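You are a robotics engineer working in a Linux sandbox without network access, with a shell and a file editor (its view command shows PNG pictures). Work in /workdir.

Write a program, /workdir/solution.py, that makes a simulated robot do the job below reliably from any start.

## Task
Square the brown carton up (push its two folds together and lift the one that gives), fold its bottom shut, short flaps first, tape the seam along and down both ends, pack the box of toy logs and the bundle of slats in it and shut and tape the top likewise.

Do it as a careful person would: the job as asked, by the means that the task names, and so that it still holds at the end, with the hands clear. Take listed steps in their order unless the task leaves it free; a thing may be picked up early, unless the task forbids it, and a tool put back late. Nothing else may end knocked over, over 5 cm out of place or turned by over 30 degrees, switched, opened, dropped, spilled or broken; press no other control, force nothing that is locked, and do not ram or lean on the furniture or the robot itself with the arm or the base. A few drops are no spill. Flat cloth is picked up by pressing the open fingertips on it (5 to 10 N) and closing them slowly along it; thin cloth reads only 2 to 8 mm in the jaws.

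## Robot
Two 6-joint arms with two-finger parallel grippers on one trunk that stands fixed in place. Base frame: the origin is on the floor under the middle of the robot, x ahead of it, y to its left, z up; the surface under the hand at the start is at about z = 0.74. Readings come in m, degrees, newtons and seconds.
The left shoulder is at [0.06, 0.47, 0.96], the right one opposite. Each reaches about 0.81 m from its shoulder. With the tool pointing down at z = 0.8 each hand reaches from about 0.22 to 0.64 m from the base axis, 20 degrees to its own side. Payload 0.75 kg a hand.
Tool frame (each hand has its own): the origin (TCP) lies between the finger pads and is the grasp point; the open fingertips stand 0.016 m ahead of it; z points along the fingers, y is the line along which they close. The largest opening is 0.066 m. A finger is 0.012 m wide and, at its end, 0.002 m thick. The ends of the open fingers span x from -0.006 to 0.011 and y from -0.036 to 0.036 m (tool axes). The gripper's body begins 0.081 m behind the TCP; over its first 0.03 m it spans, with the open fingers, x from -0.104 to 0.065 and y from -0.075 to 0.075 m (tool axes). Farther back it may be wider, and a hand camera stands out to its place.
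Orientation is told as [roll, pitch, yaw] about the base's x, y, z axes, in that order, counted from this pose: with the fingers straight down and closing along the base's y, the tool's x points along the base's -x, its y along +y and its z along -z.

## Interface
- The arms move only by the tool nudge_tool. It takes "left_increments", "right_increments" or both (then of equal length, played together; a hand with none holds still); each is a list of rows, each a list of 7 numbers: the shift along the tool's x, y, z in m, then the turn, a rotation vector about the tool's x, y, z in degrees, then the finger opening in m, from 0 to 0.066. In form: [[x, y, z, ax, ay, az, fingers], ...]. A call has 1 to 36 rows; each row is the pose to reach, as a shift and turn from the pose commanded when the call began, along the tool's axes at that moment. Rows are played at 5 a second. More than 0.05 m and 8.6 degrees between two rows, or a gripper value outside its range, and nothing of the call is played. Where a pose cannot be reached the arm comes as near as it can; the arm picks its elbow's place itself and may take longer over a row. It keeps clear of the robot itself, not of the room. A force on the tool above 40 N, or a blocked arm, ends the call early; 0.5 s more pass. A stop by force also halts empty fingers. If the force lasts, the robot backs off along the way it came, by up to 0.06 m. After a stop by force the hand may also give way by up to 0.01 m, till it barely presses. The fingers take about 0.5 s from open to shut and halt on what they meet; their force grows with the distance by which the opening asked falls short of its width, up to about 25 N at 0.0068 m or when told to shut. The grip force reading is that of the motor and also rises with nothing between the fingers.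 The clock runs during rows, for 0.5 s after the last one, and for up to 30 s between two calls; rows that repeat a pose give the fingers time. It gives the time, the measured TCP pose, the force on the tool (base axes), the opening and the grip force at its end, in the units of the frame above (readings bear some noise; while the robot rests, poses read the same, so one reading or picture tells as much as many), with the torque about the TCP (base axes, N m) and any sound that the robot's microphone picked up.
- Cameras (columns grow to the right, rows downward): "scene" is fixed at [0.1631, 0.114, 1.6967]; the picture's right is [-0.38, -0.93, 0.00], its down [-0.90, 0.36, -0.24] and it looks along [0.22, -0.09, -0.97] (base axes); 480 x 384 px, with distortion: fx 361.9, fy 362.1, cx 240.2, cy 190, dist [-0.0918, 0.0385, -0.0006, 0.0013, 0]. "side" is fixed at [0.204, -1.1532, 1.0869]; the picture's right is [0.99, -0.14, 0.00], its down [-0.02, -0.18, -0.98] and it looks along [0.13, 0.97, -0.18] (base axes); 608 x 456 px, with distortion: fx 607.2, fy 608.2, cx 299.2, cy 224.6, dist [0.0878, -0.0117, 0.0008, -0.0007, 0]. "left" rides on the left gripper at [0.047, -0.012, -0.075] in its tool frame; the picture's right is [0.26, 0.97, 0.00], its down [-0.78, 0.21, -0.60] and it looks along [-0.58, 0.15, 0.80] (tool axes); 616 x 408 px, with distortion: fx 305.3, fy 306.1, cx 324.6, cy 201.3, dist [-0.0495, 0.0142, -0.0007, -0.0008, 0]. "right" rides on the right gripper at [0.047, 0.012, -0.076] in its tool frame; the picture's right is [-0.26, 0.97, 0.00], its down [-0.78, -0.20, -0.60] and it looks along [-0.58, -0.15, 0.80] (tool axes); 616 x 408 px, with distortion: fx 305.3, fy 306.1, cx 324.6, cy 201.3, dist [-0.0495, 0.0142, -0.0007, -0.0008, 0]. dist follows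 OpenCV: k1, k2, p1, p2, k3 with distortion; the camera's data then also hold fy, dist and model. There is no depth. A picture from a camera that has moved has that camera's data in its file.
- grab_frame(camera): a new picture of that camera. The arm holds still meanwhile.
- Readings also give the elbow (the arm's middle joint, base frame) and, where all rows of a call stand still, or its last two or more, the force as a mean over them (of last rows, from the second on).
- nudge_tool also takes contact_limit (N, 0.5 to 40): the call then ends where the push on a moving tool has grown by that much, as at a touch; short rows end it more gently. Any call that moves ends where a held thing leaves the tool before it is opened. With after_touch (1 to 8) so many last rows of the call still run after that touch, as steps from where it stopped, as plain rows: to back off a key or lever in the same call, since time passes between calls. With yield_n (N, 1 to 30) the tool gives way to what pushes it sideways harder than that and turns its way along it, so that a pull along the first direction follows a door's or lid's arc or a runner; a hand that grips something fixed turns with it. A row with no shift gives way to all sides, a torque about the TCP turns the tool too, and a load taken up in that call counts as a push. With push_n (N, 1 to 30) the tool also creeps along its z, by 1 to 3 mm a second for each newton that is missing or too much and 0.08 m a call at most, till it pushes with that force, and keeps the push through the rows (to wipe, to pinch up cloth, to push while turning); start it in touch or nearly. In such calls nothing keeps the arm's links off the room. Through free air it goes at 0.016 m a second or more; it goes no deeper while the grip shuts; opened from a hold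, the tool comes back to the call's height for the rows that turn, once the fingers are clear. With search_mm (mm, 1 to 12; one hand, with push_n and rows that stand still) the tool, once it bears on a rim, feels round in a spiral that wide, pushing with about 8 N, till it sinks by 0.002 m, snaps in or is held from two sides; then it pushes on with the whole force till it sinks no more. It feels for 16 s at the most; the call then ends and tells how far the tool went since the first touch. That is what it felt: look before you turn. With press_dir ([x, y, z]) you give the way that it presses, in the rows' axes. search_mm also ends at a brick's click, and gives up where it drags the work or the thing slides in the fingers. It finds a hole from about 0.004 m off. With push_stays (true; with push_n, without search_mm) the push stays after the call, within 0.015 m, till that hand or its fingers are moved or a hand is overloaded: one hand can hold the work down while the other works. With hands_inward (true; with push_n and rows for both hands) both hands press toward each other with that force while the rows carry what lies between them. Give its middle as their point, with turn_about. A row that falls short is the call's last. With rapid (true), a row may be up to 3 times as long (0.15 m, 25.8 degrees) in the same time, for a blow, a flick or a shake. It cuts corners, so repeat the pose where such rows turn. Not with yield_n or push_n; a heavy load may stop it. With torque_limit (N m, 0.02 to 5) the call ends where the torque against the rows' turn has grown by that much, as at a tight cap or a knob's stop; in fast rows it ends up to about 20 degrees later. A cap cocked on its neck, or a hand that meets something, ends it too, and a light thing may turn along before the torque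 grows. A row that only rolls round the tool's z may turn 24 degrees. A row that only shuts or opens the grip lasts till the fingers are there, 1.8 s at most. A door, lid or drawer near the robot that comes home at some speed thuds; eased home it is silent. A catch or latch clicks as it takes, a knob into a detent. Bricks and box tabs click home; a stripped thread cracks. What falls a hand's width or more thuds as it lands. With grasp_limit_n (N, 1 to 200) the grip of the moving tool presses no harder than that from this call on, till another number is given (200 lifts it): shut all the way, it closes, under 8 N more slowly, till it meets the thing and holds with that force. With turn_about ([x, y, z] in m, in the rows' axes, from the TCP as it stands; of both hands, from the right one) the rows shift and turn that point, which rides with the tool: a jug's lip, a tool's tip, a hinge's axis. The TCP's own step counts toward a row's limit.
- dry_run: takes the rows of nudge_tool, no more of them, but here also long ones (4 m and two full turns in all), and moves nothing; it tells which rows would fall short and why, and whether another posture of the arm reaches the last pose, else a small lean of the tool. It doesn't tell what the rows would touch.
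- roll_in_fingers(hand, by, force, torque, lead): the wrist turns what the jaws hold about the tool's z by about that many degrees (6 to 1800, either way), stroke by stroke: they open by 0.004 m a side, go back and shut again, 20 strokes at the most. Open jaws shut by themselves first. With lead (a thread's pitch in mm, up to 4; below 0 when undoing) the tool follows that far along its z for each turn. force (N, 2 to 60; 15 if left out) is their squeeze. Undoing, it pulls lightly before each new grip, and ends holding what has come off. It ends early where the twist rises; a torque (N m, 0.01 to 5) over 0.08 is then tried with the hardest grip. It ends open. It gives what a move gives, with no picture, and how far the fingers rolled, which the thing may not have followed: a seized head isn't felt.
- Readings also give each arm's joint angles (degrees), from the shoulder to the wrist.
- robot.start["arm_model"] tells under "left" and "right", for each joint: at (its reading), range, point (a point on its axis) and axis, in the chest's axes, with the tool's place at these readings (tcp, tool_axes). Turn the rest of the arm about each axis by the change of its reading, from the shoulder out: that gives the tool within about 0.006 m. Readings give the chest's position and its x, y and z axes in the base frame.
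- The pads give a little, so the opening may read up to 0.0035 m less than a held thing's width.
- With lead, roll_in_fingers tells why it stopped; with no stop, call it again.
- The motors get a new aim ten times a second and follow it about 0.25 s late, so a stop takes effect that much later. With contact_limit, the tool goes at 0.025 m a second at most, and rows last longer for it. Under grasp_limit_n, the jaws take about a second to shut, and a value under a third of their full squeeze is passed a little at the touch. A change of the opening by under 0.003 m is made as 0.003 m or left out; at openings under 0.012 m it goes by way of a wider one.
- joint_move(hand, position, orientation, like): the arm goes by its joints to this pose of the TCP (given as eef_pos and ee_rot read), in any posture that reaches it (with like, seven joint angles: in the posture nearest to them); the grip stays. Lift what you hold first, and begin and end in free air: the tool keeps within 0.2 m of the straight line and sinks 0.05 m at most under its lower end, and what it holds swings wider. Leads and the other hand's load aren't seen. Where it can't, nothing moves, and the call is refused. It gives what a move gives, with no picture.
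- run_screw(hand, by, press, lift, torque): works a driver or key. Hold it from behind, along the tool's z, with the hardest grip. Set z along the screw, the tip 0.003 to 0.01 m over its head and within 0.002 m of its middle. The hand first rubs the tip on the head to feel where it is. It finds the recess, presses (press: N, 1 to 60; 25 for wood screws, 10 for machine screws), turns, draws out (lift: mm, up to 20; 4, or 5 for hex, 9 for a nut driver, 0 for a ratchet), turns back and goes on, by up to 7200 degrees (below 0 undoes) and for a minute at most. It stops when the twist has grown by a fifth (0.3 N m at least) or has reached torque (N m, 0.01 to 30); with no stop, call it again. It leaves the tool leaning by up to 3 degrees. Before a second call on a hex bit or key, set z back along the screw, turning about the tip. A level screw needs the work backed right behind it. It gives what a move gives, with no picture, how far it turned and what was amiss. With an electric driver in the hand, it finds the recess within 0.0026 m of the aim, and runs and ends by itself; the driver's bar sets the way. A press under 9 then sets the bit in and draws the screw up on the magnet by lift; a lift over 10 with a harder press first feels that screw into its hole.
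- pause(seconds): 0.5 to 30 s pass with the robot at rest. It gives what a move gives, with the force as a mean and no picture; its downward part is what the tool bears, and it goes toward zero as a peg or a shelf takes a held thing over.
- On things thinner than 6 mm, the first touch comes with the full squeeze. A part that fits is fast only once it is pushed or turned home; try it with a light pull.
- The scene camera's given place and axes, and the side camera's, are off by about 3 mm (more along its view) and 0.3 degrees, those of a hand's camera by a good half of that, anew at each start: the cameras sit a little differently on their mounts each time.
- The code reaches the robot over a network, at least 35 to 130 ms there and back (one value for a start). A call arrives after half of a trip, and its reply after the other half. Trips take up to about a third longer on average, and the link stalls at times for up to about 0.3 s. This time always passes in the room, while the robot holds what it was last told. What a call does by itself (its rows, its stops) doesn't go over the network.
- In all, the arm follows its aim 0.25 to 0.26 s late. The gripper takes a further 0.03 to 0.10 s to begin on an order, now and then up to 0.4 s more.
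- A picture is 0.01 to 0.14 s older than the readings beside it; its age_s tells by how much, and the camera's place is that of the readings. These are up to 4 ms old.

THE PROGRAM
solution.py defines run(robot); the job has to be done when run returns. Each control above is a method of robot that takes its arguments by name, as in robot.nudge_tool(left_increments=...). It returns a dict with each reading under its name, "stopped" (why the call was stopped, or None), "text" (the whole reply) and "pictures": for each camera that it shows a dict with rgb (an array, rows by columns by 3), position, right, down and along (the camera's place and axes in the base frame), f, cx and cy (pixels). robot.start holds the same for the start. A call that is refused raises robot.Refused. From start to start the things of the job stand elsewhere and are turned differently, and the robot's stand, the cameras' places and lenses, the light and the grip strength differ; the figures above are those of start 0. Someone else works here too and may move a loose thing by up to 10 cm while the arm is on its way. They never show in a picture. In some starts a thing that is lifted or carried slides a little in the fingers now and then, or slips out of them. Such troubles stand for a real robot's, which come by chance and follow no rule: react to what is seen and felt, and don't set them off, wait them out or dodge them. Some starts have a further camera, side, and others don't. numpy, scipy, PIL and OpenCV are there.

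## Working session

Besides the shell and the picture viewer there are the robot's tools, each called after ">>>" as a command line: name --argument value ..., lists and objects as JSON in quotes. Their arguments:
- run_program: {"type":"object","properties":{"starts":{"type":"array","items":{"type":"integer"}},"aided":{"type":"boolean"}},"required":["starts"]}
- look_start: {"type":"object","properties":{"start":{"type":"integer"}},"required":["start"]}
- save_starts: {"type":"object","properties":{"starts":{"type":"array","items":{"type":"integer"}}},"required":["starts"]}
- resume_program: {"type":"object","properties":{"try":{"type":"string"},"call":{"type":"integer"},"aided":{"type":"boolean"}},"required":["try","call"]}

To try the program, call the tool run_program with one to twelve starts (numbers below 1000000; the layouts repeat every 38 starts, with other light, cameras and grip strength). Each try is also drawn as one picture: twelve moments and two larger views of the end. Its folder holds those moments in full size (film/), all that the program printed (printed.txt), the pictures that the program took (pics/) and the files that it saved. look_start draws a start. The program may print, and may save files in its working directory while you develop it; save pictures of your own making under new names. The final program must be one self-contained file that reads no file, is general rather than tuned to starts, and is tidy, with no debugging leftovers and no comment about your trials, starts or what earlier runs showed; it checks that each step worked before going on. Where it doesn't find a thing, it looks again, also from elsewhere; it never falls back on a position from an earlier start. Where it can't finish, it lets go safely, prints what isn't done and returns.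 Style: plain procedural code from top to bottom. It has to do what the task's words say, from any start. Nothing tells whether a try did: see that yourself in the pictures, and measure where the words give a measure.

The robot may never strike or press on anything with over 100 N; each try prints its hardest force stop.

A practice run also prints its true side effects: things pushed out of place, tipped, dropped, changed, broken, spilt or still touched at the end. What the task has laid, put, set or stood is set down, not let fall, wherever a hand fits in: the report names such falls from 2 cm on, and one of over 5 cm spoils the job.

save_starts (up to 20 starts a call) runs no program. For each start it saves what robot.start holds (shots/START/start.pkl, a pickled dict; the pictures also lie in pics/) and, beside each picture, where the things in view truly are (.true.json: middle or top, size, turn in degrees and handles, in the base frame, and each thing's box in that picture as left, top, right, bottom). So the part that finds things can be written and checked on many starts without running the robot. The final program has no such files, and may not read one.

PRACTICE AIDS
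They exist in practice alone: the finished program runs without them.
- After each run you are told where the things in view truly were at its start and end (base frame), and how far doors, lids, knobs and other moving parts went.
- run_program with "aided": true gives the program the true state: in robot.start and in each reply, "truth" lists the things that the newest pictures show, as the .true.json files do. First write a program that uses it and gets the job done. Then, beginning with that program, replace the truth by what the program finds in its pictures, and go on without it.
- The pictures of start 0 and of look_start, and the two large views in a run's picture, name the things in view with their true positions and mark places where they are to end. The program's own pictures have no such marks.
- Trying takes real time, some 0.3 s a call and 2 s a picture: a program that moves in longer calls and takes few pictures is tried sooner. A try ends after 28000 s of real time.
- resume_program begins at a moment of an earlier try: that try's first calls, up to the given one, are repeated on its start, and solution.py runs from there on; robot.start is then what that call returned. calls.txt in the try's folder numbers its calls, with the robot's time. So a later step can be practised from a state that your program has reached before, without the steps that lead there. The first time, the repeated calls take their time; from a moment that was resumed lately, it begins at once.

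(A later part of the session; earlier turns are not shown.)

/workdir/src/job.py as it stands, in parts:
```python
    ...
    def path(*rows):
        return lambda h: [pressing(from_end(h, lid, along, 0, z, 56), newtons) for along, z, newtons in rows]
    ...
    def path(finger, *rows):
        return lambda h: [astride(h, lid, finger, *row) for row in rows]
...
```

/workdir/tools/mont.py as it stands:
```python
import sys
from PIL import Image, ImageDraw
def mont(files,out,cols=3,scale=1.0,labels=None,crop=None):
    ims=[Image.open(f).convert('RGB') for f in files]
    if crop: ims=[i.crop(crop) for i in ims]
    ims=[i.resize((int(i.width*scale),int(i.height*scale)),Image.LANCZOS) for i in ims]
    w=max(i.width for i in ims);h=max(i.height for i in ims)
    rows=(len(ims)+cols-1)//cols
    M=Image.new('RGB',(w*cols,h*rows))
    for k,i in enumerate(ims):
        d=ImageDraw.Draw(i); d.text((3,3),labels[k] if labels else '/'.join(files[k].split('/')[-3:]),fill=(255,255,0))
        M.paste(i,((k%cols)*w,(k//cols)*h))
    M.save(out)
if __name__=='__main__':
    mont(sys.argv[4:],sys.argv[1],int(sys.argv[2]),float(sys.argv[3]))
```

```bash
cd /workdir; cat src/job.py
```

```text
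TIP_FRONT, TIP_END, TIP_BACK = (np.array([x, 0, 0.016]) for x in (-0.001, 0.0045, 0.008))
ROLLER = np.array([0.2325, -0.0345, 0])
GUN_MIDDLE = np.array([0.094, 0.018, 0])
GUN_GRIP = (np.array([0.036, 0, -0.011]), aim(0, 55, 180))
GUN_HANGING = (GUN_GRIP[0], turn(Y, -13.5) @ GUN_GRIP[1])
GUN_UPRIGHT = np.array([[0, 0, 1.0], [0, 1, 0], [-1, 0, 0]])
GUN_ALOFT = (0, -8, 85, 0, 70)
PACKING_PLACE = (np.array([0.367, -0.09, TABLE]), 116)


def spot(box, along, across=0, height=0):
    """A point given in mm to the left of, behind and above the reference point of a carton (point, heading)."""
    return box[0] + (level(box[1]) * along + level(box[1] - 90) * across + UP * height) / 1000


def inward(h, box):
    return box[1] + 90 - 90 * SIDE[h]


def from_end(h, box, along, across, height, opening=66, dip=45, part=TIP_BACK):
    """A hand that comes from its own end of the carton, its fingertips that many mm from the middle."""
    return at(spot(box, -SIDE[h] * along, across, height), aim(inward(h, box), dip), part, opening / 1000)


def raised(box, z):
    return np.array([box[0][0], box[0][1], z]), box[1]


def partway(a, b, t):
    return a[0] + (b[0] - a[0]) * t, a[1] + (b[1] - a[1]) * t


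def apart(a, b, distance, angle):
    return np.linalg.norm((a[0] - b[0])[:2]) > distance or abs(wrap(a[1] - b[1], 180)) > angle


def get_ready(shape, box, path):
    """Takes both hands to the start of their paths and makes sure that the carton is still where it was."""
    for h in HANDS:
        jump(h, *path(h))
    if apart(find_carton([look(camera) for camera in CAMERAS], shape, box), box, 0.01, 6):
        raise Unfinished("the carton has been moved")


def folding_pose(h, flat, wall, push):
    """Where a hand holds its fold of the flat carton when the short walls have risen to the given angle."""
    sin, cos = np.sin(np.radians(wall)), np.cos(np.radians(wall))
    slide = np.interp(wall, [20, 75], [0, 45])
    if h == "left":
        dip = np.interp(wall, [10, 60, 90], [72, 64, 42])
        rise = np.interp(wall, [60, 90], [0, 26])
        return from_end(h, flat, 105 + 4 * sin - slide - push / 2 - rise * cos / sin, 0,
                        12 * np.cos(np.radians(dip)) + rise, 55, dip, TIP_FRONT)
    radius = np.interp(wall, [20, 60, 90], [140, 135, 125])
    return from_end(h, flat, 105 + 4 * sin + slide - push / 2 + radius * cos, 0, 4 + radius * sin, 55,
                    np.interp(wall, [20, 90], [75, 55]), TIP_FRONT)


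def shearing_pose(tube, wall, radius):
    sin, cos = np.sin(np.radians(wall)), np.cos(np.radians(wall))
    return from_end("right", tube, 105 + radius * cos + 8 * sin, 0, 4 + radius * sin - 8 * cos, 55,
                    np.interp(wall, [90, 130], [58, 75]), TIP_FRONT)


def squaring_path(h, flat):
    path = [folding_pose(h, flat, *state) for state in ((2, -30), (20, 25), (60, 4), (90, 0))]
    if h == "right":
        path += [shearing_pose((spot(flat, -45), flat[1]), wall, 131) for wall in (138, 80)]
    return [shifted(path[0], UP * 0.1), *path]


def can_square(flat, spare):
    """Whether both arms get through squaring up and standing up a carton that lies there."""
    standing = standing_paths((spot(flat, -52), flat[1] + 2))
    return all(clearance(hand_points(squaring_path(h, flat))) > 0.002 * spare
               and reaches(h, squaring_path(h, flat), 1 + spare) and reaches(h, standing[h], 1 + spare) for h in HANDS)


def dragging_pose(h, flat, height, newtons=0):
    return pressing(at(spot(flat, -70 - SIDE[h] * 100, 0, height), aim(SIDE[h] * 70, 60), TIP_END, 0.0), newtons)


def better_place(flat):
    """The nearest free place where the flat carton can be worked on."""
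    shifts = (0, -0.02, 0.02, -0.04, 0.04, -0.07, 0.07, -0.11, 0.11)
    options = [(np.hypot(dx, dy) + 0.001 * abs(by), (spot(flat, -70) + [dx, dy, 0] + 0.07 * level(flat[1] + by), flat[1] + by))
               for dx in shifts for dy in shifts for by in np.array([0, 0.5, 1]) * (92 - flat[1])]
    for _, goal in sorted(options, key=lambda option: option[0]):
        outline = np.array([spot(goal, along, across, 5) for along in range(-245, 106, 25) for across in range(-115, 116, 23)])
        if goal[0][0] > S["work"][0][0] and clearance(outline) > 0 and can_square(goal, 4):
            return goal
    raise Unfinished("there is no room to square the carton up")


def drag_flat(flat, goal):
    pose = dragging_pose
    get_ready("flat", flat, lambda h: [pose(h, flat, 120), pose(h, flat, 5), pose(h, goal, 5)])
    both(lambda h: pose(h, flat, 25), step=0.02)
    both(lambda h: pose(h, flat, 5, 7), step=0.006)
    both(lambda h: [pose(h, partway(flat, goal, t), 5, 7) for t in (0.25, 0.5, 0.75, 1)], step=0.008)
    watch("dragged")
    both(lambda h: pose(h, goal, 120), step=0.02)


def square_up():
    """Pushes the two folds together, lifts the right one and bends the creases over until they stay square."""
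    for _ in range(3):
        views = survey()
        note_things(views)
        flat = find_carton(views, "flat")
        if can_square(flat, 0):
            break
        drag_flat(flat, better_place(flat))
    else:
        raise Unfinished("the flat carton lies where the hands can't get at its folds")
    get_ready("flat", flat, lambda h: squaring_path(h, flat))
    both(lambda h: shifted(folding_pose(h, flat, 2, -30), UP * 0.02))
    both(lambda h: [folding_pose(h, flat, *state) for state in (
        (2, -30), (2, 0), (2, 20), (2, 30), (6, 30), (12, 30), (20, 25), (30, 15), (45, 8), (60, 4), (75, 0), (90, 0))],
        step=0.005)
    watch("square")
    tube = (spot(flat, (where("left", TIP_FRONT) - flat[0]) @ level(flat[1]) * 1000 - 109), flat[1])
    move(left=from_end("left", tube, 190, 0, 170, 66, 45), step=0.02)
    move(right=[shearing_pose(tube, wall, 131) for wall in (95, 105, 115, 125, 135, 138)], step=0.005)
    move(right=[shearing_pose(tube, *w) for w in ((130, 134), (110, 134), (100, 138), (90, 141), (80, 145))], step=0.006)
    move(right=from_end("right", tube, 190, 0, 190, 66, 50), step=0.02)
    return find_carton(survey(), "lying", tube)


def clamp_pose(h, box, spin, dip, gap):
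    """The shut left hand is a pivot on its end wall; the open right hand is spun about the carton's long axis."""
    if h == "left":
        axes = aim(min(box[1] - 180, -80), np.interp(box[0][2] - TABLE, [0.06, 0.11], [38, 30]), 45)
        return at(spot(box, 112 + gap), axes, TIP_END, 0.0)
    axes = turn(level(box[1]), spin) @ aim(inward(h, box), dip)
    return at(spot(box, -109 - gap - 5.5 * abs(np.sin(np.radians(dip)))), axes, TIP_END, OPEN)


def carrying_paths(start, goal, spins, dips, lift, swerve=0, squeeze=12):
    """For each hand: down beside the carton, onto its end wall, up, round and down to the goal, and away."""
    paths = {}
    for h in HANDS:
        before, after = clamp_pose(h, start, spins[0], dips[0], 25), clamp_pose(h, goal, spins[1], dips[1], 25)
        paths[h] = [shifted(before, UP * 0.14), before, clamp_pose(h, start, spins[0], dips[0], -squeeze)]
        for t in np.linspace(0, 1, 13):
            point, heading = partway(start, goal, t)
            box = raised((point, heading + swerve * np.sin(np.pi * t)), lift)
            paths[h].append(clamp_pose(h, box, np.interp(t, [0, 1], spins), np.interp(t, [0, 1], dips), -squeeze))
        paths[h] += [clamp_pose(h, goal, spins[1], dips[1], -squeeze), after,
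                     shifted(clamp_pose(h, goal, spins[1], dips[1], 40), UP * 0.2)]
    return paths


def carry(shape, box, paths):
    """Clamps the carton between its end walls, takes it along the paths and sets it down."""
    get_ready(shape, box, paths.get)
    both(lambda h: paths[h][1], step=0.02)
    both(lambda h: paths[h][2], step=0.005)
    both(lambda h: paths[h][3:-3], step=0.012, swing=5)
    watch("turned")
    both(lambda h: paths[h][-3:-1], step=0.006)
    both(lambda h: paths[h][-1], step=0.025)


def standing_paths(tube):
    point, heading = S["work"]
    goal = (spot((point + X * 0.006, heading), 0, 15, 114), heading - 4)
    return carrying_paths(raised(tube, TABLE + 0.089), goal, (30, 120), (32, -38), TABLE + 0.18, -5)


def stand_up(tube):
    carry("lying", tube, standing_paths(tube))
    return find_carton(survey(), "standing", S["work"])


def turn_over(box):
    start, goal = raised(box, TABLE + 0.111), raised(PACKING_PLACE, TABLE + 0.054)
    carry("sealed", box, carrying_paths(start, goal, (182, -2), (-40, 40), TABLE + 0.195, -6))
    return find_carton(survey(), "open", PACKING_PLACE)


def slide_to_work(shape, box, top):
    """Shifts the carton on the table until the tape gun can be taken all round its seam."""
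    goal, height = S["work"], top - 0.05 if top > 0.87 else TABLE + 0.06
    for _ in range(3):
        if not apart(box, goal, 0.018, 8) and reaches("right", taping_path(raised((box[0], box[1] - 2), top)), 4):
            return box
        carry(shape, box, carrying_paths(raised(box, height), raised(goal, height), (0, 0), (42, 42), height, squeeze=4))
        box = find_carton(survey(), shape, goal)
    raise Unfinished("the carton doesn't stay where it is put")


def astride(h, lid, finger, along, across, height, roll, opening, newtons=0, dip=45):
    """A hand astride the long flap on its left, placed by its inner (-1) or outer (1) fingertip."""
    part = np.array([0.008 if finger < 0 else 0.002, finger * opening / 2000, 0.016])
    point = spot(lid, -SIDE[h] * along, -SIDE[h] * across, height)
    return pressing(at(point, aim(inward(h, lid), dip, roll), part, opening / 1000), newtons)


def fold_short_flaps(shape, lid, depth):
    """Pushes each short flap in with two fingertips, which also keeps the carton square."""
    def path(*rows):
        return lambda h: [pressing(from_end(h, lid, along, 0, z, 56), newtons) for along, z, newtons in rows]
    get_ready(shape, lid, lambda h: [*path((160, 110, 0), (135, 50, 0))(h), astride(h, lid, -1, 89, 32, -10, 90, 66)])
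    both(path((135, 50, 0)), step=0.02)
    both(path((107, 50, 0), (87, 42, 0), (77, 24, 1), (77, 5, 4), (82, -depth, 7)), step=0.006)
    watch("short")
    both(path((82, 10, 0), (100, 35, 0), (135, 50, 0)), step=0.012)


def fold_long_flaps(lid):
    """One finger of each hand keeps a short flap down while the other rolls a long flap over it."""
    def path(finger, *rows):
        return lambda h: [astride(h, lid, finger, *row) for row in rows]
    both(path(-1, (135, 34, 50, 0, 66), (100, 34, 40, 0, 66), (86, 32, 24, 15, 66)), step=0.015)
    both(path(-1, (86, 32, 5, 25, 66, 2), (89, 32, -10, 30, 66, 10), (89, 32, -10, 40, 66, 20)), step=0.006)
    both(path(-1, (89, 32, -8, 55, 66, 22), (89, 32, -7, 65, 66, 22), (89, 32, -6, 75, 62, 22), (89, 32, -6, 90, 52, 22)),
         step=0.003, swing=3)
    watch("rolled")
    for h in HANDS[::-1]:
        move(**{h: path(1, (54, 33, 29, 90, 54, 9, 56), (57, 34, 28, 90, 60, 6, 65), (62, 35, 24, 90, 66, 6, 72))(h)},
             step=0.004, swing=3)
        watch("out")
        move(**{h: astride(h, lid, 1, 62, 34, 2, 90, 66, 14, 74)}, step=0.005)
    watch("down")
    move(left=[astride("left", lid, 1, 62, 36, 45, 90, 66, 0, 74), astride("left", lid, 1, 70, 36, 75, 90, 66, 0, 65),
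               from_end("left", lid, 70, 12, 75, dip=50), from_end("left", lid, 60, 12, 50, dip=50)], step=0.015)
    move(left=[from_end("left", lid, 58, 10, 25, dip=50), pressing(from_end("left", lid, 58, 3, 2, dip=50), 14)], step=0.006)
    move(right=[astride("right", lid, 1, 62, 34, 30, 90, 66, 0, 74), astride("right", lid, 1, 160, 32, 100, 90, 66, 0, 60)], step=0.015)


def gun_pose(lid, along, height, lean, across=0):
    """The tool pose for the gun's roller at that place over the seam, its handle leaning ahead by lean degrees."""
    grip, axes = S["gun"]
    gun = turn(UP, lid[1] + 90) @ turn(X, lean) @ GUN_UPRIGHT
    return spot(lid, along, across, height) + gun @ (grip - ROLLER), gun @ axes


def handle_pose(gun, grip):
    return gun[0] + turn(UP, gun[1]) @ grip[0], turn(UP, gun[1]) @ grip[1]


def gun_path(gun, grip):
    """Down to the gun's handle; the hand comes in turned, since the wrist can't follow the arm's own plane here."""
    for twist in (0, -4, 4, -8, 8, -12, 12):
        for lead in (-20, 20):
            hold = handle_pose((gun[0], gun[1] + twist), grip)
            path = [shifted(handle_pose((gun[0], gun[1] + twist + lead), grip), UP * 0.18), shifted(hold, UP * 0.04), hold]
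            if reaches("right", path, 4):
                return path
    raise Unfinished("the right hand can't reach the tape gun's place")


def roll_aloft(*poses):
    """Gets to the first pose by way of a posture in which the wrist is free to roll with the gun in hand."""
    q = posture("right", poses)
    if q is None:
        raise Unfinished("the right hand can't take the tape gun along its way")
    if abs(q[5] - S["goal"]["right"][5]) > 90:
        glide("right", np.array([*GUN_ALOFT, S["goal"]["right"][5]]))
        glide("right", np.array([*GUN_ALOFT, q[5]]))
    jump("right", *poses)


def take_gun():
    gun = S["gun_place"]
    for _ in range(4):
        path = gun_path(gun, GUN_GRIP)
        move(right=(None, None, OPEN))
        roll_aloft(*path)
        gun, expected = find_gun([look("right"), look("scene")]), gun
        if apart(gun, expected, 0.02, 10):
            continue
        S["gun_place"], path = gun, gun_path(gun, GUN_GRIP)
        roll_aloft(*path)
        move(right=path[1:], step=0.014)
        move(right=[(*path[2], 0.0)] * 4)
        if abs(S["width"]["right"] - 0.022) < 0.004:
            S["gun"], S["load"]["right"] = GUN_HANGING, GUN_GRIP[1].T @ (GUN_MIDDLE - GUN_GRIP[0])
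            move(right=[path[1], path[0], shifted(path[0], UP * 0.1)], step=0.014)
            return
        move(right=[(*path[2], OPEN)] * 3 + path[1::-1], step=0.014)
    raise Unfinished("the tape gun can't be picked up")


def lay_gun_down():
    path = gun_path(S["gun_place"], S["gun"])
    roll_aloft(shifted(path[0], UP * 0.1), *path)
    S["gun"] = gun_in_hand()
    path = gun_path(S["gun_place"], S["gun"])
    roll_aloft(shifted(path[0], UP * 0.1), *path)
    move(right=path[:2], step=0.016)
    move(right=shifted(path[2], UP * 0.002), step=0.005)
    S["load"]["right"], S["gun"] = None, GUN_HANGING
    move(right=[(*path[2], OPEN)] * 3 + path[1::-1], step=0.016)
    roll_aloft(LOOKOUT["right"])


def side_hold(lid, height):
    return at(spot(lid, 35, 56, height), aim(lid[1] + 132, 50), TIP_BACK, 0.0)


def taping_path(lid):
    return [gun_pose(lid, *row) for row in
            ((-175, 60, -25), (-145, -40, -48), (-110, 10, -25), (100, 0, -10), (116, 0, 65), (104, -44, 65))]


def tape_seam(lid):
    """Rolls tape up the right end, along the seam and down the left end, and cuts it there."""
    def roll(*rows, **options):
        S["heard"] = ""
        move(right=[gun_pose(lid, *row) for row in rows], **{"step": 0.005, "swing": 3, **options})
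        watch("roll", lid)
    roll_aloft(*taping_path(lid))
    S["gun"] = gun_in_hand()
    roll((-160, 10, -40), (-145, -40, -48), step=0.015, swing=4)
    S["gun"] = gun_in_hand()
    roll((-108, -40, -48))
    roll((-108, -15, -48), (-108, 5, -45), (-108, 17, -35))
    roll((-103, 16, -22), (-96, 10, -14), (-88, 2, -10), (-80, -2, -10), (-5, -2, -10))
    move(left=[from_end("left", lid, 60, 0, 30), from_end("left", lid, 80, 30, 40, 0), side_hold(lid, 40)], step=0.012, swing=5)
    move(left=side_hold(lid, -20), step=0.006)
    roll((90, -2, -10))
    roll((106, 0, 0), (116, -2, 10), (117, -4, 25), (116, 0, 65))
    gun_in_hand()
    roll((110, -2, 65), (106, -44, 65))
    if "rip" not in S["heard"]:
        roll((108, -10, 65), (99, -10, 65), (99, -44, 65))
    roll((106, -43, 45), (108, -43, 30))
    roll((135, -38, 22), (140, 50, 15), step=0.01)
    move(right=[gun_pose(lid, 60, 80, 0), gun_pose(lid, -170, 90, -20)], step=0.025)
    move(left=[side_hold(lid, 40), from_end("left", lid, 170, 0, 120, 66, 50)], step=0.02)


def close_side(shape, shut, box, top):
    lid = raised(box, top)
    fold_short_flaps(shape, lid, 12 if top > 0.87 else 3)
    fold_long_flaps(lid)
    jump("right", LOOKOUT["right"])
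    box = find_carton([look("scene"), look("right")], shut, box)
    take_gun()
    tape_seam(raised(box, top + 0.002))
    lay_gun_down()
    return find_carton(survey(), shut, box)


def splay_flaps(box):
    """Bends the two long flaps outwards, so that a hand fits between them."""
    def pose(h, angle, radius=56, newtons=0):
        sin, cos = np.sin(np.radians(angle)), np.cos(np.radians(angle))
        return (*from_end(h, lid, 0, -SIDE[h] * (72 + radius * sin - 5 * cos), radius * cos + 4 * sin, 0, 56, TIP_END),
                -SIDE[h] * newtons * level(lid[1] - 90))
    lid = raised(box, TABLE + 0.092)
    get_ready("open", box, lambda h: [from_end(h, lid, 150, -SIDE[h] * 50, 150, 0, 56), pose(h, -20, 110), pose(h, 45)])
    both(lambda h: [from_end(h, lid, 0, -SIDE[h] * 50, z, 0, 56, TIP_END) for z in (110, 54)], step=0.015)
    both(lambda h: [pose(h, 0), *(pose(h, angle, 56, 4) for angle in (15, 30, 47))], step=0.005)
    both(lambda h: [pose(h, angle) for angle in (25, -5)], step=0.01)
    both(lambda h: [from_end(h, lid, along, -SIDE[h] * 60, z, 0, 56, TIP_END) for along, z in ((0, 110), (190, 160))], step=0.02)
    return find_carton(survey(), "splayed", box)


def picking_path(name, thing, way_in):
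    """The left hand's poses above one of the goods, in front of it and on it, or None where it can't get there."""
    options = []
    for heading in (thing[1], thing[1] + 180):
        hold = at(raised(thing, TABLE + GOODS[name][2] - 0.014)[0] + level(heading) * 0.004, aim(heading, 59), TIP_END)
        above = shifted(hold, UP * 0.18 - 0.05 * unit(hold[0] - shoulder("left")))
        path = [above, shifted(hold, -0.11 * hold[1][:, 2]), hold, shifted(hold, UP * 0.05), above]
        room = clearance(hand_points(path), name)
        if room > 0 and reaches("left", path + way_in):
            options.append((gap(hold, way_in[-1])[1] - 4000 * min(room, 0.02), path))
    return min(options, key=lambda option: option[0])[1] if options else None


def drag_goods(name, thing, way_in):
    """Draws one of the goods over the table with a fingertip, to where the left hand can take it."""
    def pose(point, height, newtons=0):
        return pressing(at(point + UP * height, aim(heading_of(point - shoulder("left")) - 18, 47), TIP_END, 0.0), newtons)

    def merit(goal):
        outline = np.array([spot(goal, along * GOODS[name][0], 0, -10) for along in range(-500, 501, 100)])
        free = clearance(outline, name) > GOODS[name][1] / 2 + 0.005
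        return 2 * free + (picking_path(name, goal, way_in) is not None) - np.linalg.norm(goal[0] - top[0])
    top = raised(thing, TABLE + GOODS[name][2])
    goals = [(np.array([x, y, top[0][2]]), thing[1]) for x in (0.36, 0.41, 0.46, 0.51) for y in (0.13, 0.17)]
    way = max((goal for goal in goals if apart(goal, top, 0.03, 90)), key=merit)[0] - top[0]
    start = top[0] - 0.007 * unit(way)
    end = start + unit(way) * min(np.linalg.norm(way), 0.12)
    above = pose(start - 0.05 * unit(start - shoulder("left")), 0.16)
    jump("left", above, pose(start, 0), pose(end, 0))
    move(left=pose(start, 0.02), step=0.02)
    move(left=[pose(start, 0, 5), pose(end, 0, 5)], step=0.006)
    move(left=pose(end, 0.2), step=0.02)


def pack(name, box, floor):
    """Takes one of the goods from the table and sets it down in the carton."""
    rest = (floor - TABLE + GOODS[name][2]) * 1000 - 14
    way_in = [from_end("left", raised(box, TABLE), along, 0, z, 0, 59, TIP_END) for along, z in
              ((110, 215), (30, 205), (-24, 140), (-24, rest + 25), (-24, rest))]
    S["things"]["carton"] = (spot(box, 0, 0, 82), turn(UP, box[1]), np.array([0.22, 0.15, 0.164]))
    S["things"]["flaps"] = (spot(box, 0, 0, 145), turn(UP, box[1]), np.array([0.21, 0.185, 0.035]))
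    views = survey()
    for _ in range(5):
        note_things(views)
        thing = find_goods(views, name)
        path = picking_path(name, thing, way_in)
        if path is None:
            drag_goods(name, thing, way_in)
            views = survey()
            continue
        jump("left", (*path[0], OPEN), *path, *way_in)
        move(left=path[1])
        views = [look("left"), look("scene")]
        seen = find_goods(views, name)
        if not apart(seen, thing, 0.015, 8):
            path = picking_path(name, seen, way_in) or path
            break
        move(left=path[0])
    else:
        raise Unfinished(f"the {name} can't be picked up")
    move(left=between(path[1], path[2], 0.6), step=0.02)
    move(left=path[2], step=0.008)
    move(left=[(*path[2], 0.0)] * 4)
    move(left=[*path[3:], *way_in[:2]], step=0.02, swing=6)
    look("left"); watch("over box")
    move(left=way_in[2:4], step=0.012, swing=3)
    move(left=shifted(way_in[-1], -UP * 0.003), step=0.006)
    loose = min(GOODS[name][1] + 0.016, OPEN)
    move(left=[(*way_in[-1][:2], loose)] * 3 + [(*pose[:2], loose) for pose in way_in[-2::-1]], step=0.016, swing=4)
    return find_carton(survey(), "splayed", box)
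```

```bash
cd /workdir; ls runs | tail -15; cat tools/show.py tools/sum.py tools/build.py; head -c 5000 runs/067_start0/log.txt
```

```text
065_start2
066_start2
066_start23
067_start0
067_start1
067_start10
067_start15
067_start18
067_start28
067_start32
067_start33
067_start4
067_start5
067_start6
067_start9
import sys,glob,os
sys.path.insert(0,os.path.dirname(__file__))
from mont import mont
# show.py run [cols scale] [first last] [cam]
d=glob.glob(f'runs/{int(sys.argv[1]):03d}_*')[0]
cols=int(sys.argv[2]) if len(sys.argv)>2 else 3; sc=float(sys.argv[3]) if len(sys.argv)>3 else 0.8
a,b=(int(sys.argv[4]),int(sys.argv[5])) if len(sys.argv)>5 else (0,99999)
cam=sys.argv[6] if len(sys.argv)>6 else '*'
fs=[f for f in sorted(glob.glob(d+f'/p[0-9]*_{cam}.png')) if a<=int(os.path.basename(f)[1:5])<=b]
crop=tuple(map(int,sys.argv[7].split(','))) if len(sys.argv)>7 else None
mont(fs,'v/a.png',cols,sc,[os.path.basename(f)[1:-4] for f in fs],crop)
import sys,glob,re
for d in sorted(glob.glob(f'/workdir/runs/{int(sys.argv[1]):03d}_*'),key=lambda d:int(d.split('start')[1])):
    L=open(d+'/log.txt').read().split('\n'); st=[l[3:] for l in L if l.startswith('==')]
    print(d.split('_')[-1],[l for l in L if l.startswith('cal')][:1],len(st),st[-1:],*[l[:150] for l in L if l.startswith(('!!','DONE','Not')) or 'REFUSED' in l or re.match(r'\w*Error',l)])
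import sys,pickle,base64,glob,os
# build.py exp.py [try call]
src=''.join(open(f).read() for f in open('src/parts').read().split())
res='None'
if len(sys.argv)>2:
    d=glob.glob(f'runs/{int(sys.argv[2]):03d}_*')[0] if sys.argv[2].isdigit() else 'runs/'+sys.argv[2]
    L=pickle.load(open(d+'/log.pkl','rb'))
    n=int(sys.argv[3]) if len(sys.argv)>3 else L[-1]['n']
    e=[x for x in L if x['n']==n][0]
    res=repr((n,base64.b64encode(pickle.dumps(e['S'])).decode()))
    open('.resume','w').write(os.path.basename(d)[:3])
    print('resume',os.path.basename(d),n)
open('solution.py','w').write(src+f'_RESUME={res}\n'+open('src/dev.py').read()+open(sys.argv[1]).read())
compile(open('solution.py').read(),'solution.py','exec')
#1 t2 | l [359 420 1124] e[-1 0 4] a0.9 F[1 -1 -5] w65.9
#2 t5 | r [359 -422 1125] e[-1 -2 5] a1.2 F[0 0 -4] w65.9
#4 t7 | l [299 369 1041] e[1 0 1] a0.9 F[7 4 1] w65.9
#6 t12 | l [342 288 1034] e[1 0 6] a1.1 F[0 -2 3] w65.9
#8 t14 | l [339 179 927] e[0 -2 7] a0.9 F[1 -2 6] w65.9
#10 t18 | l [417 141 1165] e[-2 3 7] a1.0 F[-9 7 -8] w65.9
#12 t20 | l [359 220 1184] e[-1 1 4] a0.5 F[-7 4 -8] w65.9
#13 t22 | r [299 -369 1040] e[1 0 0] a0.5 F[6 -2 -1] w65.9
#15 t27 | r [343 -287 1028] e[2 1 0] a0.3 F[6 4 1] w65.9
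#17 t29 | r [339 -180 925] e[0 1 6] a0.8 F[-1 0 4] w65.9
#19 t33 | r [418 -141 1164] e[-1 -3 6] a1.2 F[-6 -8 -8] w65.9
#21 t35 | r [456 -364 1151] e[-1 0 0] a0.2 F[-11 -2 -8] w65.9
cal 0.15 36 [-0.1 -0.3 -0.1  1.8 -2.  -0.7] [-1.6 -0.   0.1  2.5  1.2 -0.3] [694 -60 862]
#22 t38 | l [360 219 1183] e[0 -1 3] a0.8 F[1 1 2] w65.9
#23 t39 | r [460 -360 1150] e[0 0 0] a0.0 F[-10 -3 -7] w65.9
    logs[342 185 761  74   0] slats[563 203 755 174   0] gun[ 469 -409  769   -5    0] leaflet[663 -61 873 -84   0]
== square_up
  FIND flat pics 27-29
    
#30 t43 | l [366 102 859] e[0 1 0] a0.3 F[0 0 3] w54.0
#31 t46 | r [399 -289 864] e[-1 1 0] a0.2 F[1 0 4] w54.0
  FIND flat pics 32-34
     bb=0 fb=0 lb=0 rb=-0 lw=2 | C[382 -95 746] y95
#35 t48 | l [365 101 779] e[-1 1 1] a0.3 F[1 -1 4] w54.0 | r [399 -290 784] e[-1 0 0] a0.3 F[1 0 3] w54.0
#36 t56 | l [372 58 759] e[2 4 -4] a0.5 F[8 -5 -7] w54.0 | r [398 -236 879] e[3 -2 2] a0.5 F[0 -4 -4] w54.0
#37 t59 | l [371 55 781] e[1 3 -4] a0.7 F[7 -5 -9] w54.0 | r [395 -184 895] e[4 4 14] a1.8 F[-6 -6 15] w54.5
  pic 38 square bb=0 fb=0 lb=0 rb=-0 lw=95 | C[382 -64 828] y96
#39 t61 | l [363 129 926] e[0 1 -1] a0.5 F[7 -6 -3] w64.1
#40 t67 | r [383 -85 853] e[1 0 1] a0.3 F[-6 -7 2] w54.0
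#41 t73 | r [393 -213 899] e[-1 0 0] a0.4 F[7 5 -2] w54.0
#42 t74 | r [396 -260 946] e[-2 0 -2] a0.4 F[4 2 -3] w65.9
#43 t76 | l [359 220 1179] e[-1 0 -1] a0.3 F[-7 5 -8] w64.1
#44 t78 | r [459 -360 1149] e[-1 0 -1] a0.3 F[-10 -2 -6] w65.9
  FIND lying pics 45-47
     bb=0 lb=0 rb=-0 lw=38 | C[380 -43 786] y93
== stand_up
#48 t82 | l [370 103 992] e[2 -2 11] a1.7 F[0 -1 3] w64.1
#49 t84 | l [369 104 991] e[1 -1 10] a1.7 F[1 -1 4] w0.0
#50 t86 | r [397 -191 979] e[1 0 0] a0.5 F[1 0 2] w65.9
  FIND lying pics 51-53
     bb=0 fb=0 lb=0 rb=-0 lw=38 | C[380 -43 786] y94
#54 t88 | l [368 106 842] e[0 1 1] a0.4 F[0 -1 2] w0.0 | r [395 -190 840] e[0 0 0] a0.2 F[-7 -2 4] w65.9
#55 t90 | l [371 67 841] e[0 -1 1] a0.3 F[-6 6 4] w0.0 | r [394 -154 840] e[1 0 0] a0.3 F[-7 -3 4] w65.9
#56 t98 | l [310 -40 931] e[0 0 0] a0.3 F[-4 7 4] w0.0 | r [450 -219 924] e[1 1 1] a0.3 F[-2 -1 -5] w65.9
  pic 57 turned bb=0 fb=0 lb=0 rb=-0 lw=26 | C[380 -46 774] y94
#58 t102 | l [285 -11 863] e[0 0 -2] a0.2 F[4 -7 -5] w0.0 | r [473 -248 858] e[1 0 1] a0.3 F[-7 0 4] w65.9
#59 t104 | l [275  0 1064] e[-1 -1 -1] a0.4 F[0 -1 -4] w0.0 | r [482 -260 1058] e[0 -1 1] a0.2 F[0 0 -4] w65.9
#60 t108 | l [357 222 1185] e[-3 2 5] a0.9 F[-9  6 -10] w0.0
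#61 t109 | l [357 222 1185] e[-3 2 5] a0.7 F[-8 6 -9] w65.7
#62 t114 | r [460 -360 1150] e[0 0 0] a0.2 F[13 4 8] w65.9
  FIND standing pics 63-65
     bb=0 lb=0 lw=26 | C[380 -46 774] y94
== slide_to_work
#66 t119 | l [368 101 1013] e[1 -1 11] a1.5 F[1 -2 2] w65.7
#67 t120 | l [367 102 1011] e[0 0 8] a1.0 F[-3 1 2] w0.0
#68 t122 | r [390 -194 1006] e[0 -1 0] a0.3 F[1 -1 3] w65.9
  FIND standing pics 69-71
     bb=0 fb=0 lb=0 rb=-0 lw=26 | C[380 -46 774] y94
#72 t125 | l [367 103 863] e[0 0 1] a0.4 F[2 -1 3] w0.0 | r [388 -193 866] e[-1 0 0] a0.3 F[2 0 3] w65.9
#73 t126 | l [370 73 863] e[1 0 1] a0.2 F[-7 4 3] w0.0 | r [388 -164 866] e[0 0 0] a0.2 F[-7 -5 2] w65.9
#74 t132 | l [282 -49 864] e[0 0 1] a0.2 F[-3 8 2] w0.0 | r [445 -222 866] e[1 0 0] a0.2 F[-11 -2  1] w65.9
  pic 75 turned bb=0 fb=0 lb=0 rb=-0 lw=26 | C[380 -46 774] y94
#76 t134 | l [262 -28 861] e[0 0 -1] a0.2 F[4 -8 -5] w0.0 | r [464 -244 866] e[0 0 0] a0.1 F[-11 -2  2] w65.9
#77 t136 | l [251 -18 1063] e[0 0 0] a0.1 F[0 -1 -5] w0.0 | r [474 -254 1066] e[0 0 0] a0.2 F[-15 -2 -4] w65.9
#78 t140 | l [357 222 1184] e[-3 2 4] a1.0 F[-8  5 -10] w0.0
#79 t141 | l [357 222 1184] e[-3 2 4] a0.8 F[-8 6 -9] w65.8
#80 t143 | r [460 -359 1151] e[0 1 1] a0.5 F[1 0 -3] w65.9
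  FIND standing pics 81-83
     lb=0 lw=26 | C[380 -46 774] y94
#84 t148 | l [365 103 1009] e[-2 0 6] a1.0 F[-7 3 0] w65.8
#85 t149 | l [365 103 1009] e[-2 1 6] a0.8 F[-8 3 -1] w0.0
#86 t151 | r [390 -194 1006] e[0 -1 0] a0.3 F[1 -1 3] w65.9
  FIND standing pics 87-89
     bb=0 fb=0 lb=0 rb=-0 lw=26 | C[380 -46 774] y94
#90 t154 | l [367 103 862] e[0 1 0] a0.2 F[0 0 4] w0.0 | r [389 -192 866] e[-1 1 0] a0.3 F[2 0 4] w65.9
#91 t155 | l [369 73 863] e[0 0 0] a0.3 F[-5 5 4] w0.0 | r [389 -164 866] e[1 0 0] a0.1 F[-5 -4 1] w65.9
#92 t161 | l [282 -50 863] e[0 -1 0] a0.1 F[-3 8 3] w0.0 | r [444 -223 867] e[1 0 1] a0.2 F[-11 -3  1] w65.9
  pic 93 turned bb=0 fb=0 lb=0 rb=-0 lw=26 | C[380 -46 774] y94
#94 t162 | l [262 -27 862] e[0 1 -1] a0.1 F[4 -7 -5] w0.0 | r [465 -24
```

```bash
cd /workdir; for s in 0 5 6 28 10 32 4 9 33 18; do echo "--- $s"; grep -n -A16 "== square_up" runs/067_start$s/log.txt | cut -d- -f2- | grep -v FIND | head -17 | cut -c1-190| tail -n +2 | egrep "^#(3[5-9]|4[0-1])|pic|lw" ; done
```

```text
--- 0
     bb=0 fb=0 lb=0 rb=-0 lw=2 | C[382 -95 746] y95
#35 t48 | l [365 101 779] e[-1 1 1] a0.3 F[1 -1 4] w54.0 | r [399 -290 784] e[-1 0 0] a0.3 F[1 0 3] w54.0
#36 t56 | l [372 58 759] e[2 4 -4] a0.5 F[8 -5 -7] w54.0 | r [398 -236 879] e[3 -2 2] a0.5 F[0 -4 -4] w54.0
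#37 t59 | l [371 55 781] e[1 3 -4] a0.7 F[7 -5 -9] w54.0 | r [395 -184 895] e[4 4 14] a1.8 F[-6 -6 15] w54.5
  pic 38 square bb=0 fb=0 lb=0 rb=-0 lw=95 | C[382 -64 828] y96
#39 t61 | l [363 129 926] e[0 1 -1] a0.5 F[7 -6 -3] w64.1
#40 t67 | r [383 -85 853] e[1 0 1] a0.3 F[-6 -7 2] w54.0
#41 t73 | r [393 -213 899] e[-1 0 0] a0.4 F[7 5 -2] w54.0
--- 5
     bb=0 fb=0 lb=0 rb=-0 lw=2 | C[ 415 -144  746] y91
#35 t45 | l [412 53 779] e[-2 1 0] a0.3 F[0 -2 3] w55.9 | r [412 -339 787] e[-2 0 3] a0.1 F[1 0 3] w55.9
#36 t52 | l [420 12 760] e[6 7 -2] a0.7 F[10 -5 -5] w55.9 | r [417 -287 879] e[3 -3 2] a0.6 F[1 -4 -2] w56.1
#37 t55 | l [419  9 778] e[5 6 -7] a1.3 F[8 -4 -8] w55.9 | r [418 -234 896] e[4 4 14] a1.7 F[-9 -6 18] w56.4
  pic 38 square bb=0 fb=0 lb=0 rb=-0 lw=94 | C[ 417 -114  826] y91
#39 t58 | l [415 83 926] e[1 1 -1] a0.3 F[7 -6 -4] w63.9
#40 t63 | r [415 -131 854] e[1 0 2] a0.2 F[-6 -6 2] w55.9
#41 t69 | r [413 -261 897] e[-1 -1 -1] a0.2 F[9 3 -3] w55.9
--- 6
     bb=0 fb=0 lb=0 rb=-0 lw=2 | C[375 -98 746] y97
#35 t46 | l [349 96 779] e[-2 -1 0] a0.2 F[1 -1 2] w54.0 | r [397 -291 784] e[-1 0 0] a0.2 F[3 1 3] w55.9 head pan, tilt: [18.9, 52.7]
#36 t54 | l [356 54 758] e[0 3 -5] a0.7 F[6 -4 -8] w54.0 | r [393 -239 879] e[2 -3 2] a0.2 F[0 -4 -4] w55.9 head pan, tilt: [18.9, 52.7]
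#37 t57 | l [358 51 781] e[2 3 -4] a0.5 F[7 -6 -7] w54.0 | r [389 -187 895] e[3 4 14] a1.9 F[-8 -6 16] w56.2 head pan, tilt: [18.9, 52.7]
  pic 38 square bb=0 fb=1 lb=0 rb=-0 lw=97 | C[374 -68 830] y98
#39 t60 | l [347 125 926] e[-1 0 -1] a0.4 F[6 -5 -2] w64.0 head pan, tilt: [18.9, 52.7]
#40 t65 | r [374 -89 852] e[1 -1 -1] a0.3 F[-6 -7 2] w55.9 head pan, tilt: [18.9, 52.7]
#41 t71 | r [389 -216 898] e[0 0 0] a0.1 F[8 4 -2] w55.9 head pan, tilt: [18.9, 52.7]
--- 28
     bb=0 fb=0 lb=0 rb=-0 lw=2 | C[ 378 -147  746] y89
#35 t49 | l [380 48 779] e[-1 -1 0] a0.3 F[2 -2 4] w54.0 | r [373 -342 784] e[-1 0 0] a0.2 F[1 0 4] w54.0
#36 t57 | l [387  8 760] e[6 6 -2] a0.7 F[10 -3 -4] w54.0 | r [378 -290 879] e[2 -3 2] a0.6 F[-1 -4 -1] w54.0
#37 t60 | l [386  6 779] e[6 7 -6] a1.1 F[9 -3 -7] w54.0 | r [380 -236 897] e[4 5 16] a2.1 F[-10 -6 19] w54.6
  pic 38 square bb=0 fb=0 lb=0 rb=-0 lw=95 | C[ 383 -117  827] y89
#39 t62 | l [382 81 926] e[0 0 -1] a0.2 F[8 -7 -3] w64.1
#40 t68 | r [378 -132 853] e[0 1 0] a0.3 F[-6 -6 1] w54.0
#41 t74 | r [375 -263 897] e[-1 -1 -1] a0.3 F[7 3 -4] w54.0
--- 10
     bb=0 fb=0 lb=0 rb=-0 lw=2 | C[ 487 -130  746] y90
#35 t47 | l [487 64 779] e[0 -2 0] a0.3 F[1 -2 3] w53.9 | r [488 -325 787] e[1 0 3] a0.3 F[3 0 3] w54.5
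#36 t55 | l [487 20 763] e[0 1 0] a0.3 F[12 -11 -4] w53.9 | r [487 -270 877] e[0 0 0] a0.2 F[-1 0 -4] w54.5
#37 t58 | l [487 17 785] e[0 0 0] a0.2 F[10 -8 -6] w53.9 | r [486 -224 881] e[-1 0 0] a0.3 F[-9 -4 2] w54.5
  pic 38 square bb=0 fb=0 lb=0 rb=-0 lw=2 | C[ 488 -128  746] y91
#39 t60 | l [486 91 924] e[-1 0 -3] a0.6 F[6 -4 -4] w64.1
#40 t66 | r [486 -124 853] e[-1 -1 0] a0.2 F[-11 -7  1] w54.5
#41 t72 | r [488 -252 900] e[1 0 1] a0.3 F[10 3 -2] w54.5
--- 32
     bb=0 fb=0 lb=0 rb=-0 lw=2 | C[ 484 -148  746] y88
#35 t45 | l [491 46 778] e[1 -1 0] a0.1 F[3 -2 2] w55.4 | r [477 -344 785] e[0 -1 1] a0.1 F[2 0 3] w56.0
#36 t53 | l [497  9 761] e[8 8 -1] a0.9 F[15 -6 -4] w55.5 | r [481 -293 880] e[2 -5 3] a0.6 F[2 -3 -2] w56.0
#37 t56 | l [496  7 782] e[8 8 -3] a1.0 F[13 -4 -6] w55.7 | r [484 -240 898] e[4 2 17] a1.9 F[-10 -5 16] w54.2
  pic 38 square bb=0 fb=0 lb=0 rb=-0 lw=94 | C[ 490 -115  828] y89
#39 t58 | l [492 80 928] e[0 -1 1] a0.2 F[10 -6 -1] w64.4
#40 t64 | r [488 -132 863] e[4 1 10] a1.2 F[-6 -7 9] w54.1
#41 t70 | r [480 -262 897] e[1 0 -1] a0.1 F[10 2 -4] w53.8
--- 4
     bb=0 fb=0 lb=0 rb=-0 lw=2 | C[ 447 -144  746] y75
#35 t44 | l [471 -44 780] e[-1 0 -1] a0.4 F[2 0 3] w0.0 | r [419 -245 781] e[0 0 0] a0.4 F[2 0 4] w0.0
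#36 t45 | l [474 -44 765] e[3 0 4] a0.4 F[-13 18 19] w0.0 | r [421 -244 770] e[1 1 9] a0.9 F[-20 -14 32] w0.0
#37 t47 | l [471 -29 769] e[0 -5 8] a1.0 F[10 -13  4] w0.0 | r [429 -231 769] e[9 -6 8] a1.6 F[-7 -12 22] w0.0
  pic 38 dragged bb=0 fb=0 lb=0 rb=0 lw=2 | C[ 452 -130  747] y77
#39 t48 | l [473 -24 877] e[1 0 1] a0.1 F[-1 0 -4] w0.0 | r [419 -224 875] e[0 1 -1] a0.2 F[0 0 -6] w0.0
#40 t51 | l [359 220 1182] e[-1 0 2] a0.4 F[-2 1 -6] w66.0
#41 t53 | r [460 -359 1149] e[0 1 -1] a0.3 F[-11 -2 -6] w66.0
--- 9
     bb=0 fb=0 lb=0 rb=-0 lw=2 | C[ 478 -104  746] y97
#35 t47 | l [464 -1 782] e[-1 -1 1] a0.3 F[3 -3 2] w0.0 | r [487 -206 781] e[-2 1 0] a0.4 F[1 1 4] w0.0
#36 t48 | l [465 -1 768] e[1 -1 7] a0.4 F[-12 14 22] w0.0 | r [493 -206 771] e[4 0 10] a1.0 F[-14 -12 26] w0.0
#37 t50 | l [463 12 769] e[-2 -7 7] a1.2 F[10 -14  4] w0.0 | r [499 -191 772] e[10 -5 10] a1.8 F[-6 -10 20] w0.0
  pic 38 dragged bb=0 fb=0 lb=0 rb=0 lw=2
#39 t52 | l [465 21 875] e[0 1 -1] a0.1 F[-2 2 -5] w0.0 | r [489 -185 876] e[-1 2 0] a0.3 F[0 0 -5] w0.0
#40 t54 | l [360 221 1179] e[0 1 -1] a0.3 F[-1 1 -4] w65.9
#41 t57 | r [460 -360 1150] e[0 0 0] a0.1 F[-10 -2 -7] w65.7
--- 33
     bb=0 fb=0 lb=0 rb=-0 lw=2 | C[ 396 -160  746] y69
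#35 t46 | l [467 25 778] e[0 1 0] a0.2 F[3 -2 3] w55.9 | r [326 -340 785] e[-1 1 1] a0.4 F[2 0 4] w54.0
#36 t54 | l [461 -13 761] e[11 7 -2] a1.1 F[18 -8 -6] w55.9 | r [348 -292 876] e[2 -2 -1] a0.5 F[-1 -6 2] w54.0
#37 t57 | l [460 -13 785] e[10 10 0] a1.2 F[16 -5 -6] w55.9 | r [368 -243 896] e[4 4 14] a2.1 F[-9 -6 18] w54.3
  pic 38 square bb=0 fb=0 lb=0 rb=-0 lw=93 | C[ 414 -130  828] y69
#39 t59 | l [481 57 928] e[0 -2 1] a0.3 F[-2 0 -4] w65.9
#40 t65 | r [406 -139 861] e[2 1 8] a0.8 F[-8 -7 9] w54.3
#41 t71 | r [357 -261 897] e[-1 0 -1] a0.4 F[7 3 -3] w54.0
--- 18
     bb=0 fb=0 lb=0 rb=-0 lw=2 | C[ 396 -108  746] y63
#35 t47 | l [486 67 778] e[1 -1 0] a0.2 F[4 -2 2] w55.1 | r [306 -282 785] e[-2 -1 1] a0.4 F[2 1 4] w54.0
#36 t55 | l [474 35 759] e[10 10 -3] a1.3 F[16 -5 -1] w54.8 | r [332 -234 877] e[0 -2 0] a0.6 F[-4 -7 4] w54.3
#37 t57 | l [472 33 783] e[9 10 -2] a1.1 F[0 7 1] w54.8 | r [357 -186 897] e[3 5 15] a2.1 F[-5 -6 16] w54.5
  pic 38 square bb=0 fb=0 lb=0 rb=0 lw=94 | C[416 -78 828] y64
#39 t60 | l [502 102 929] e[0 1 2] a0.2 F[-2 0 -4] w65.9
#40 t66 | r [406 -87 861] e[1 2 8] a1.0 F[-9 -9 8] w54.3
#41 t72 | r [346 -205 897] e[-1 0 -1] a0.3 F[7 5 -3] w54.0
```

```bash
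cd /workdir; cat > tools/show.py <<'EOF'
import sys,glob,os
sys.path.insert(0,os.path.dirname(__file__))
from mont import mont
# show.py run [cols scale] [first last] [cam]
d=glob.glob(f'runs/{int(sys.argv[1]):03d}_*')[0] if sys.argv[1].isdigit() else 'runs/'+sys.argv[1]
cols=int(sys.argv[2]) if len(sys.argv)>2 else 3; sc=float(sys.argv[3]) if len(sys.argv)>3 else 0.8
a,b=(int(sys.argv[4]),int(sys.argv[5])) if len(sys.argv)>5 else (0,99999)
cam=sys.argv[6] if len(sys.argv)>6 else '*'
fs=[f for f in sorted(glob.glob(d+f'/p[0-9]*_{cam}.png')) if a<=int(os.path.basename(f)[1:5])<=b]
crop=tuple(map(int,sys.argv[7].split(','))) if len(sys.argv)>7 else None
mont(fs,'v/a.png',cols,sc,[os.path.basename(f)[1:-4] for f in fs],crop)
EOF
cat tools/mont.py; ls runs/067_start0 | head -30; python3 tools/show.py 067_start0 3 0.9 27 47
```

```text
import sys
from PIL import Image, ImageDraw
def mont(files,out,cols=3,scale=1.0,labels=None,crop=None):
    ims=[Image.open(f).convert('RGB') for f in files]
    if crop: ims=[i.crop(crop) for i in ims]
    ims=[i.resize((int(i.width*scale),int(i.height*scale)),Image.LANCZOS) for i in ims]
    w=max(i.width for i in ims);h=max(i.height for i in ims)
    rows=(len(ims)+cols-1)//cols
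    M=Image.new('RGB',(w*cols,h*rows))
    for k,i in enumerate(ims):
        d=ImageDraw.Draw(i); d.text((3,3),labels[k] if labels else '/'.join(files[k].split('/')[-3:]),fill=(255,255,0))
        M.paste(i,((k%cols)*w,(k//cols)*h))
    M.save(out)
if __name__=='__main__':
    mont(sys.argv[4:],sys.argv[1],int(sys.argv[2]),float(sys.argv[3]))
calls.txt
film
film.png
log.pkl
log.txt
p0003_scene.json
p0003_scene.png
p0005_left.json
p0005_left.png
p0007_left.json
p0007_left.png
p0009_left.json
p0009_left.png
p0011_left.json
p0011_left.png
p0014_right.json
p0014_right.png
p0016_right.json
p0016_right.png
p0018_right.json
p0018_right.png
p0020_right.json
p0020_right.png
p0024_scene.json
p0024_scene.png
p0025_left.json
p0025_left.png
p0026_right.json
p0026_right.png
p0027_scene.json
```

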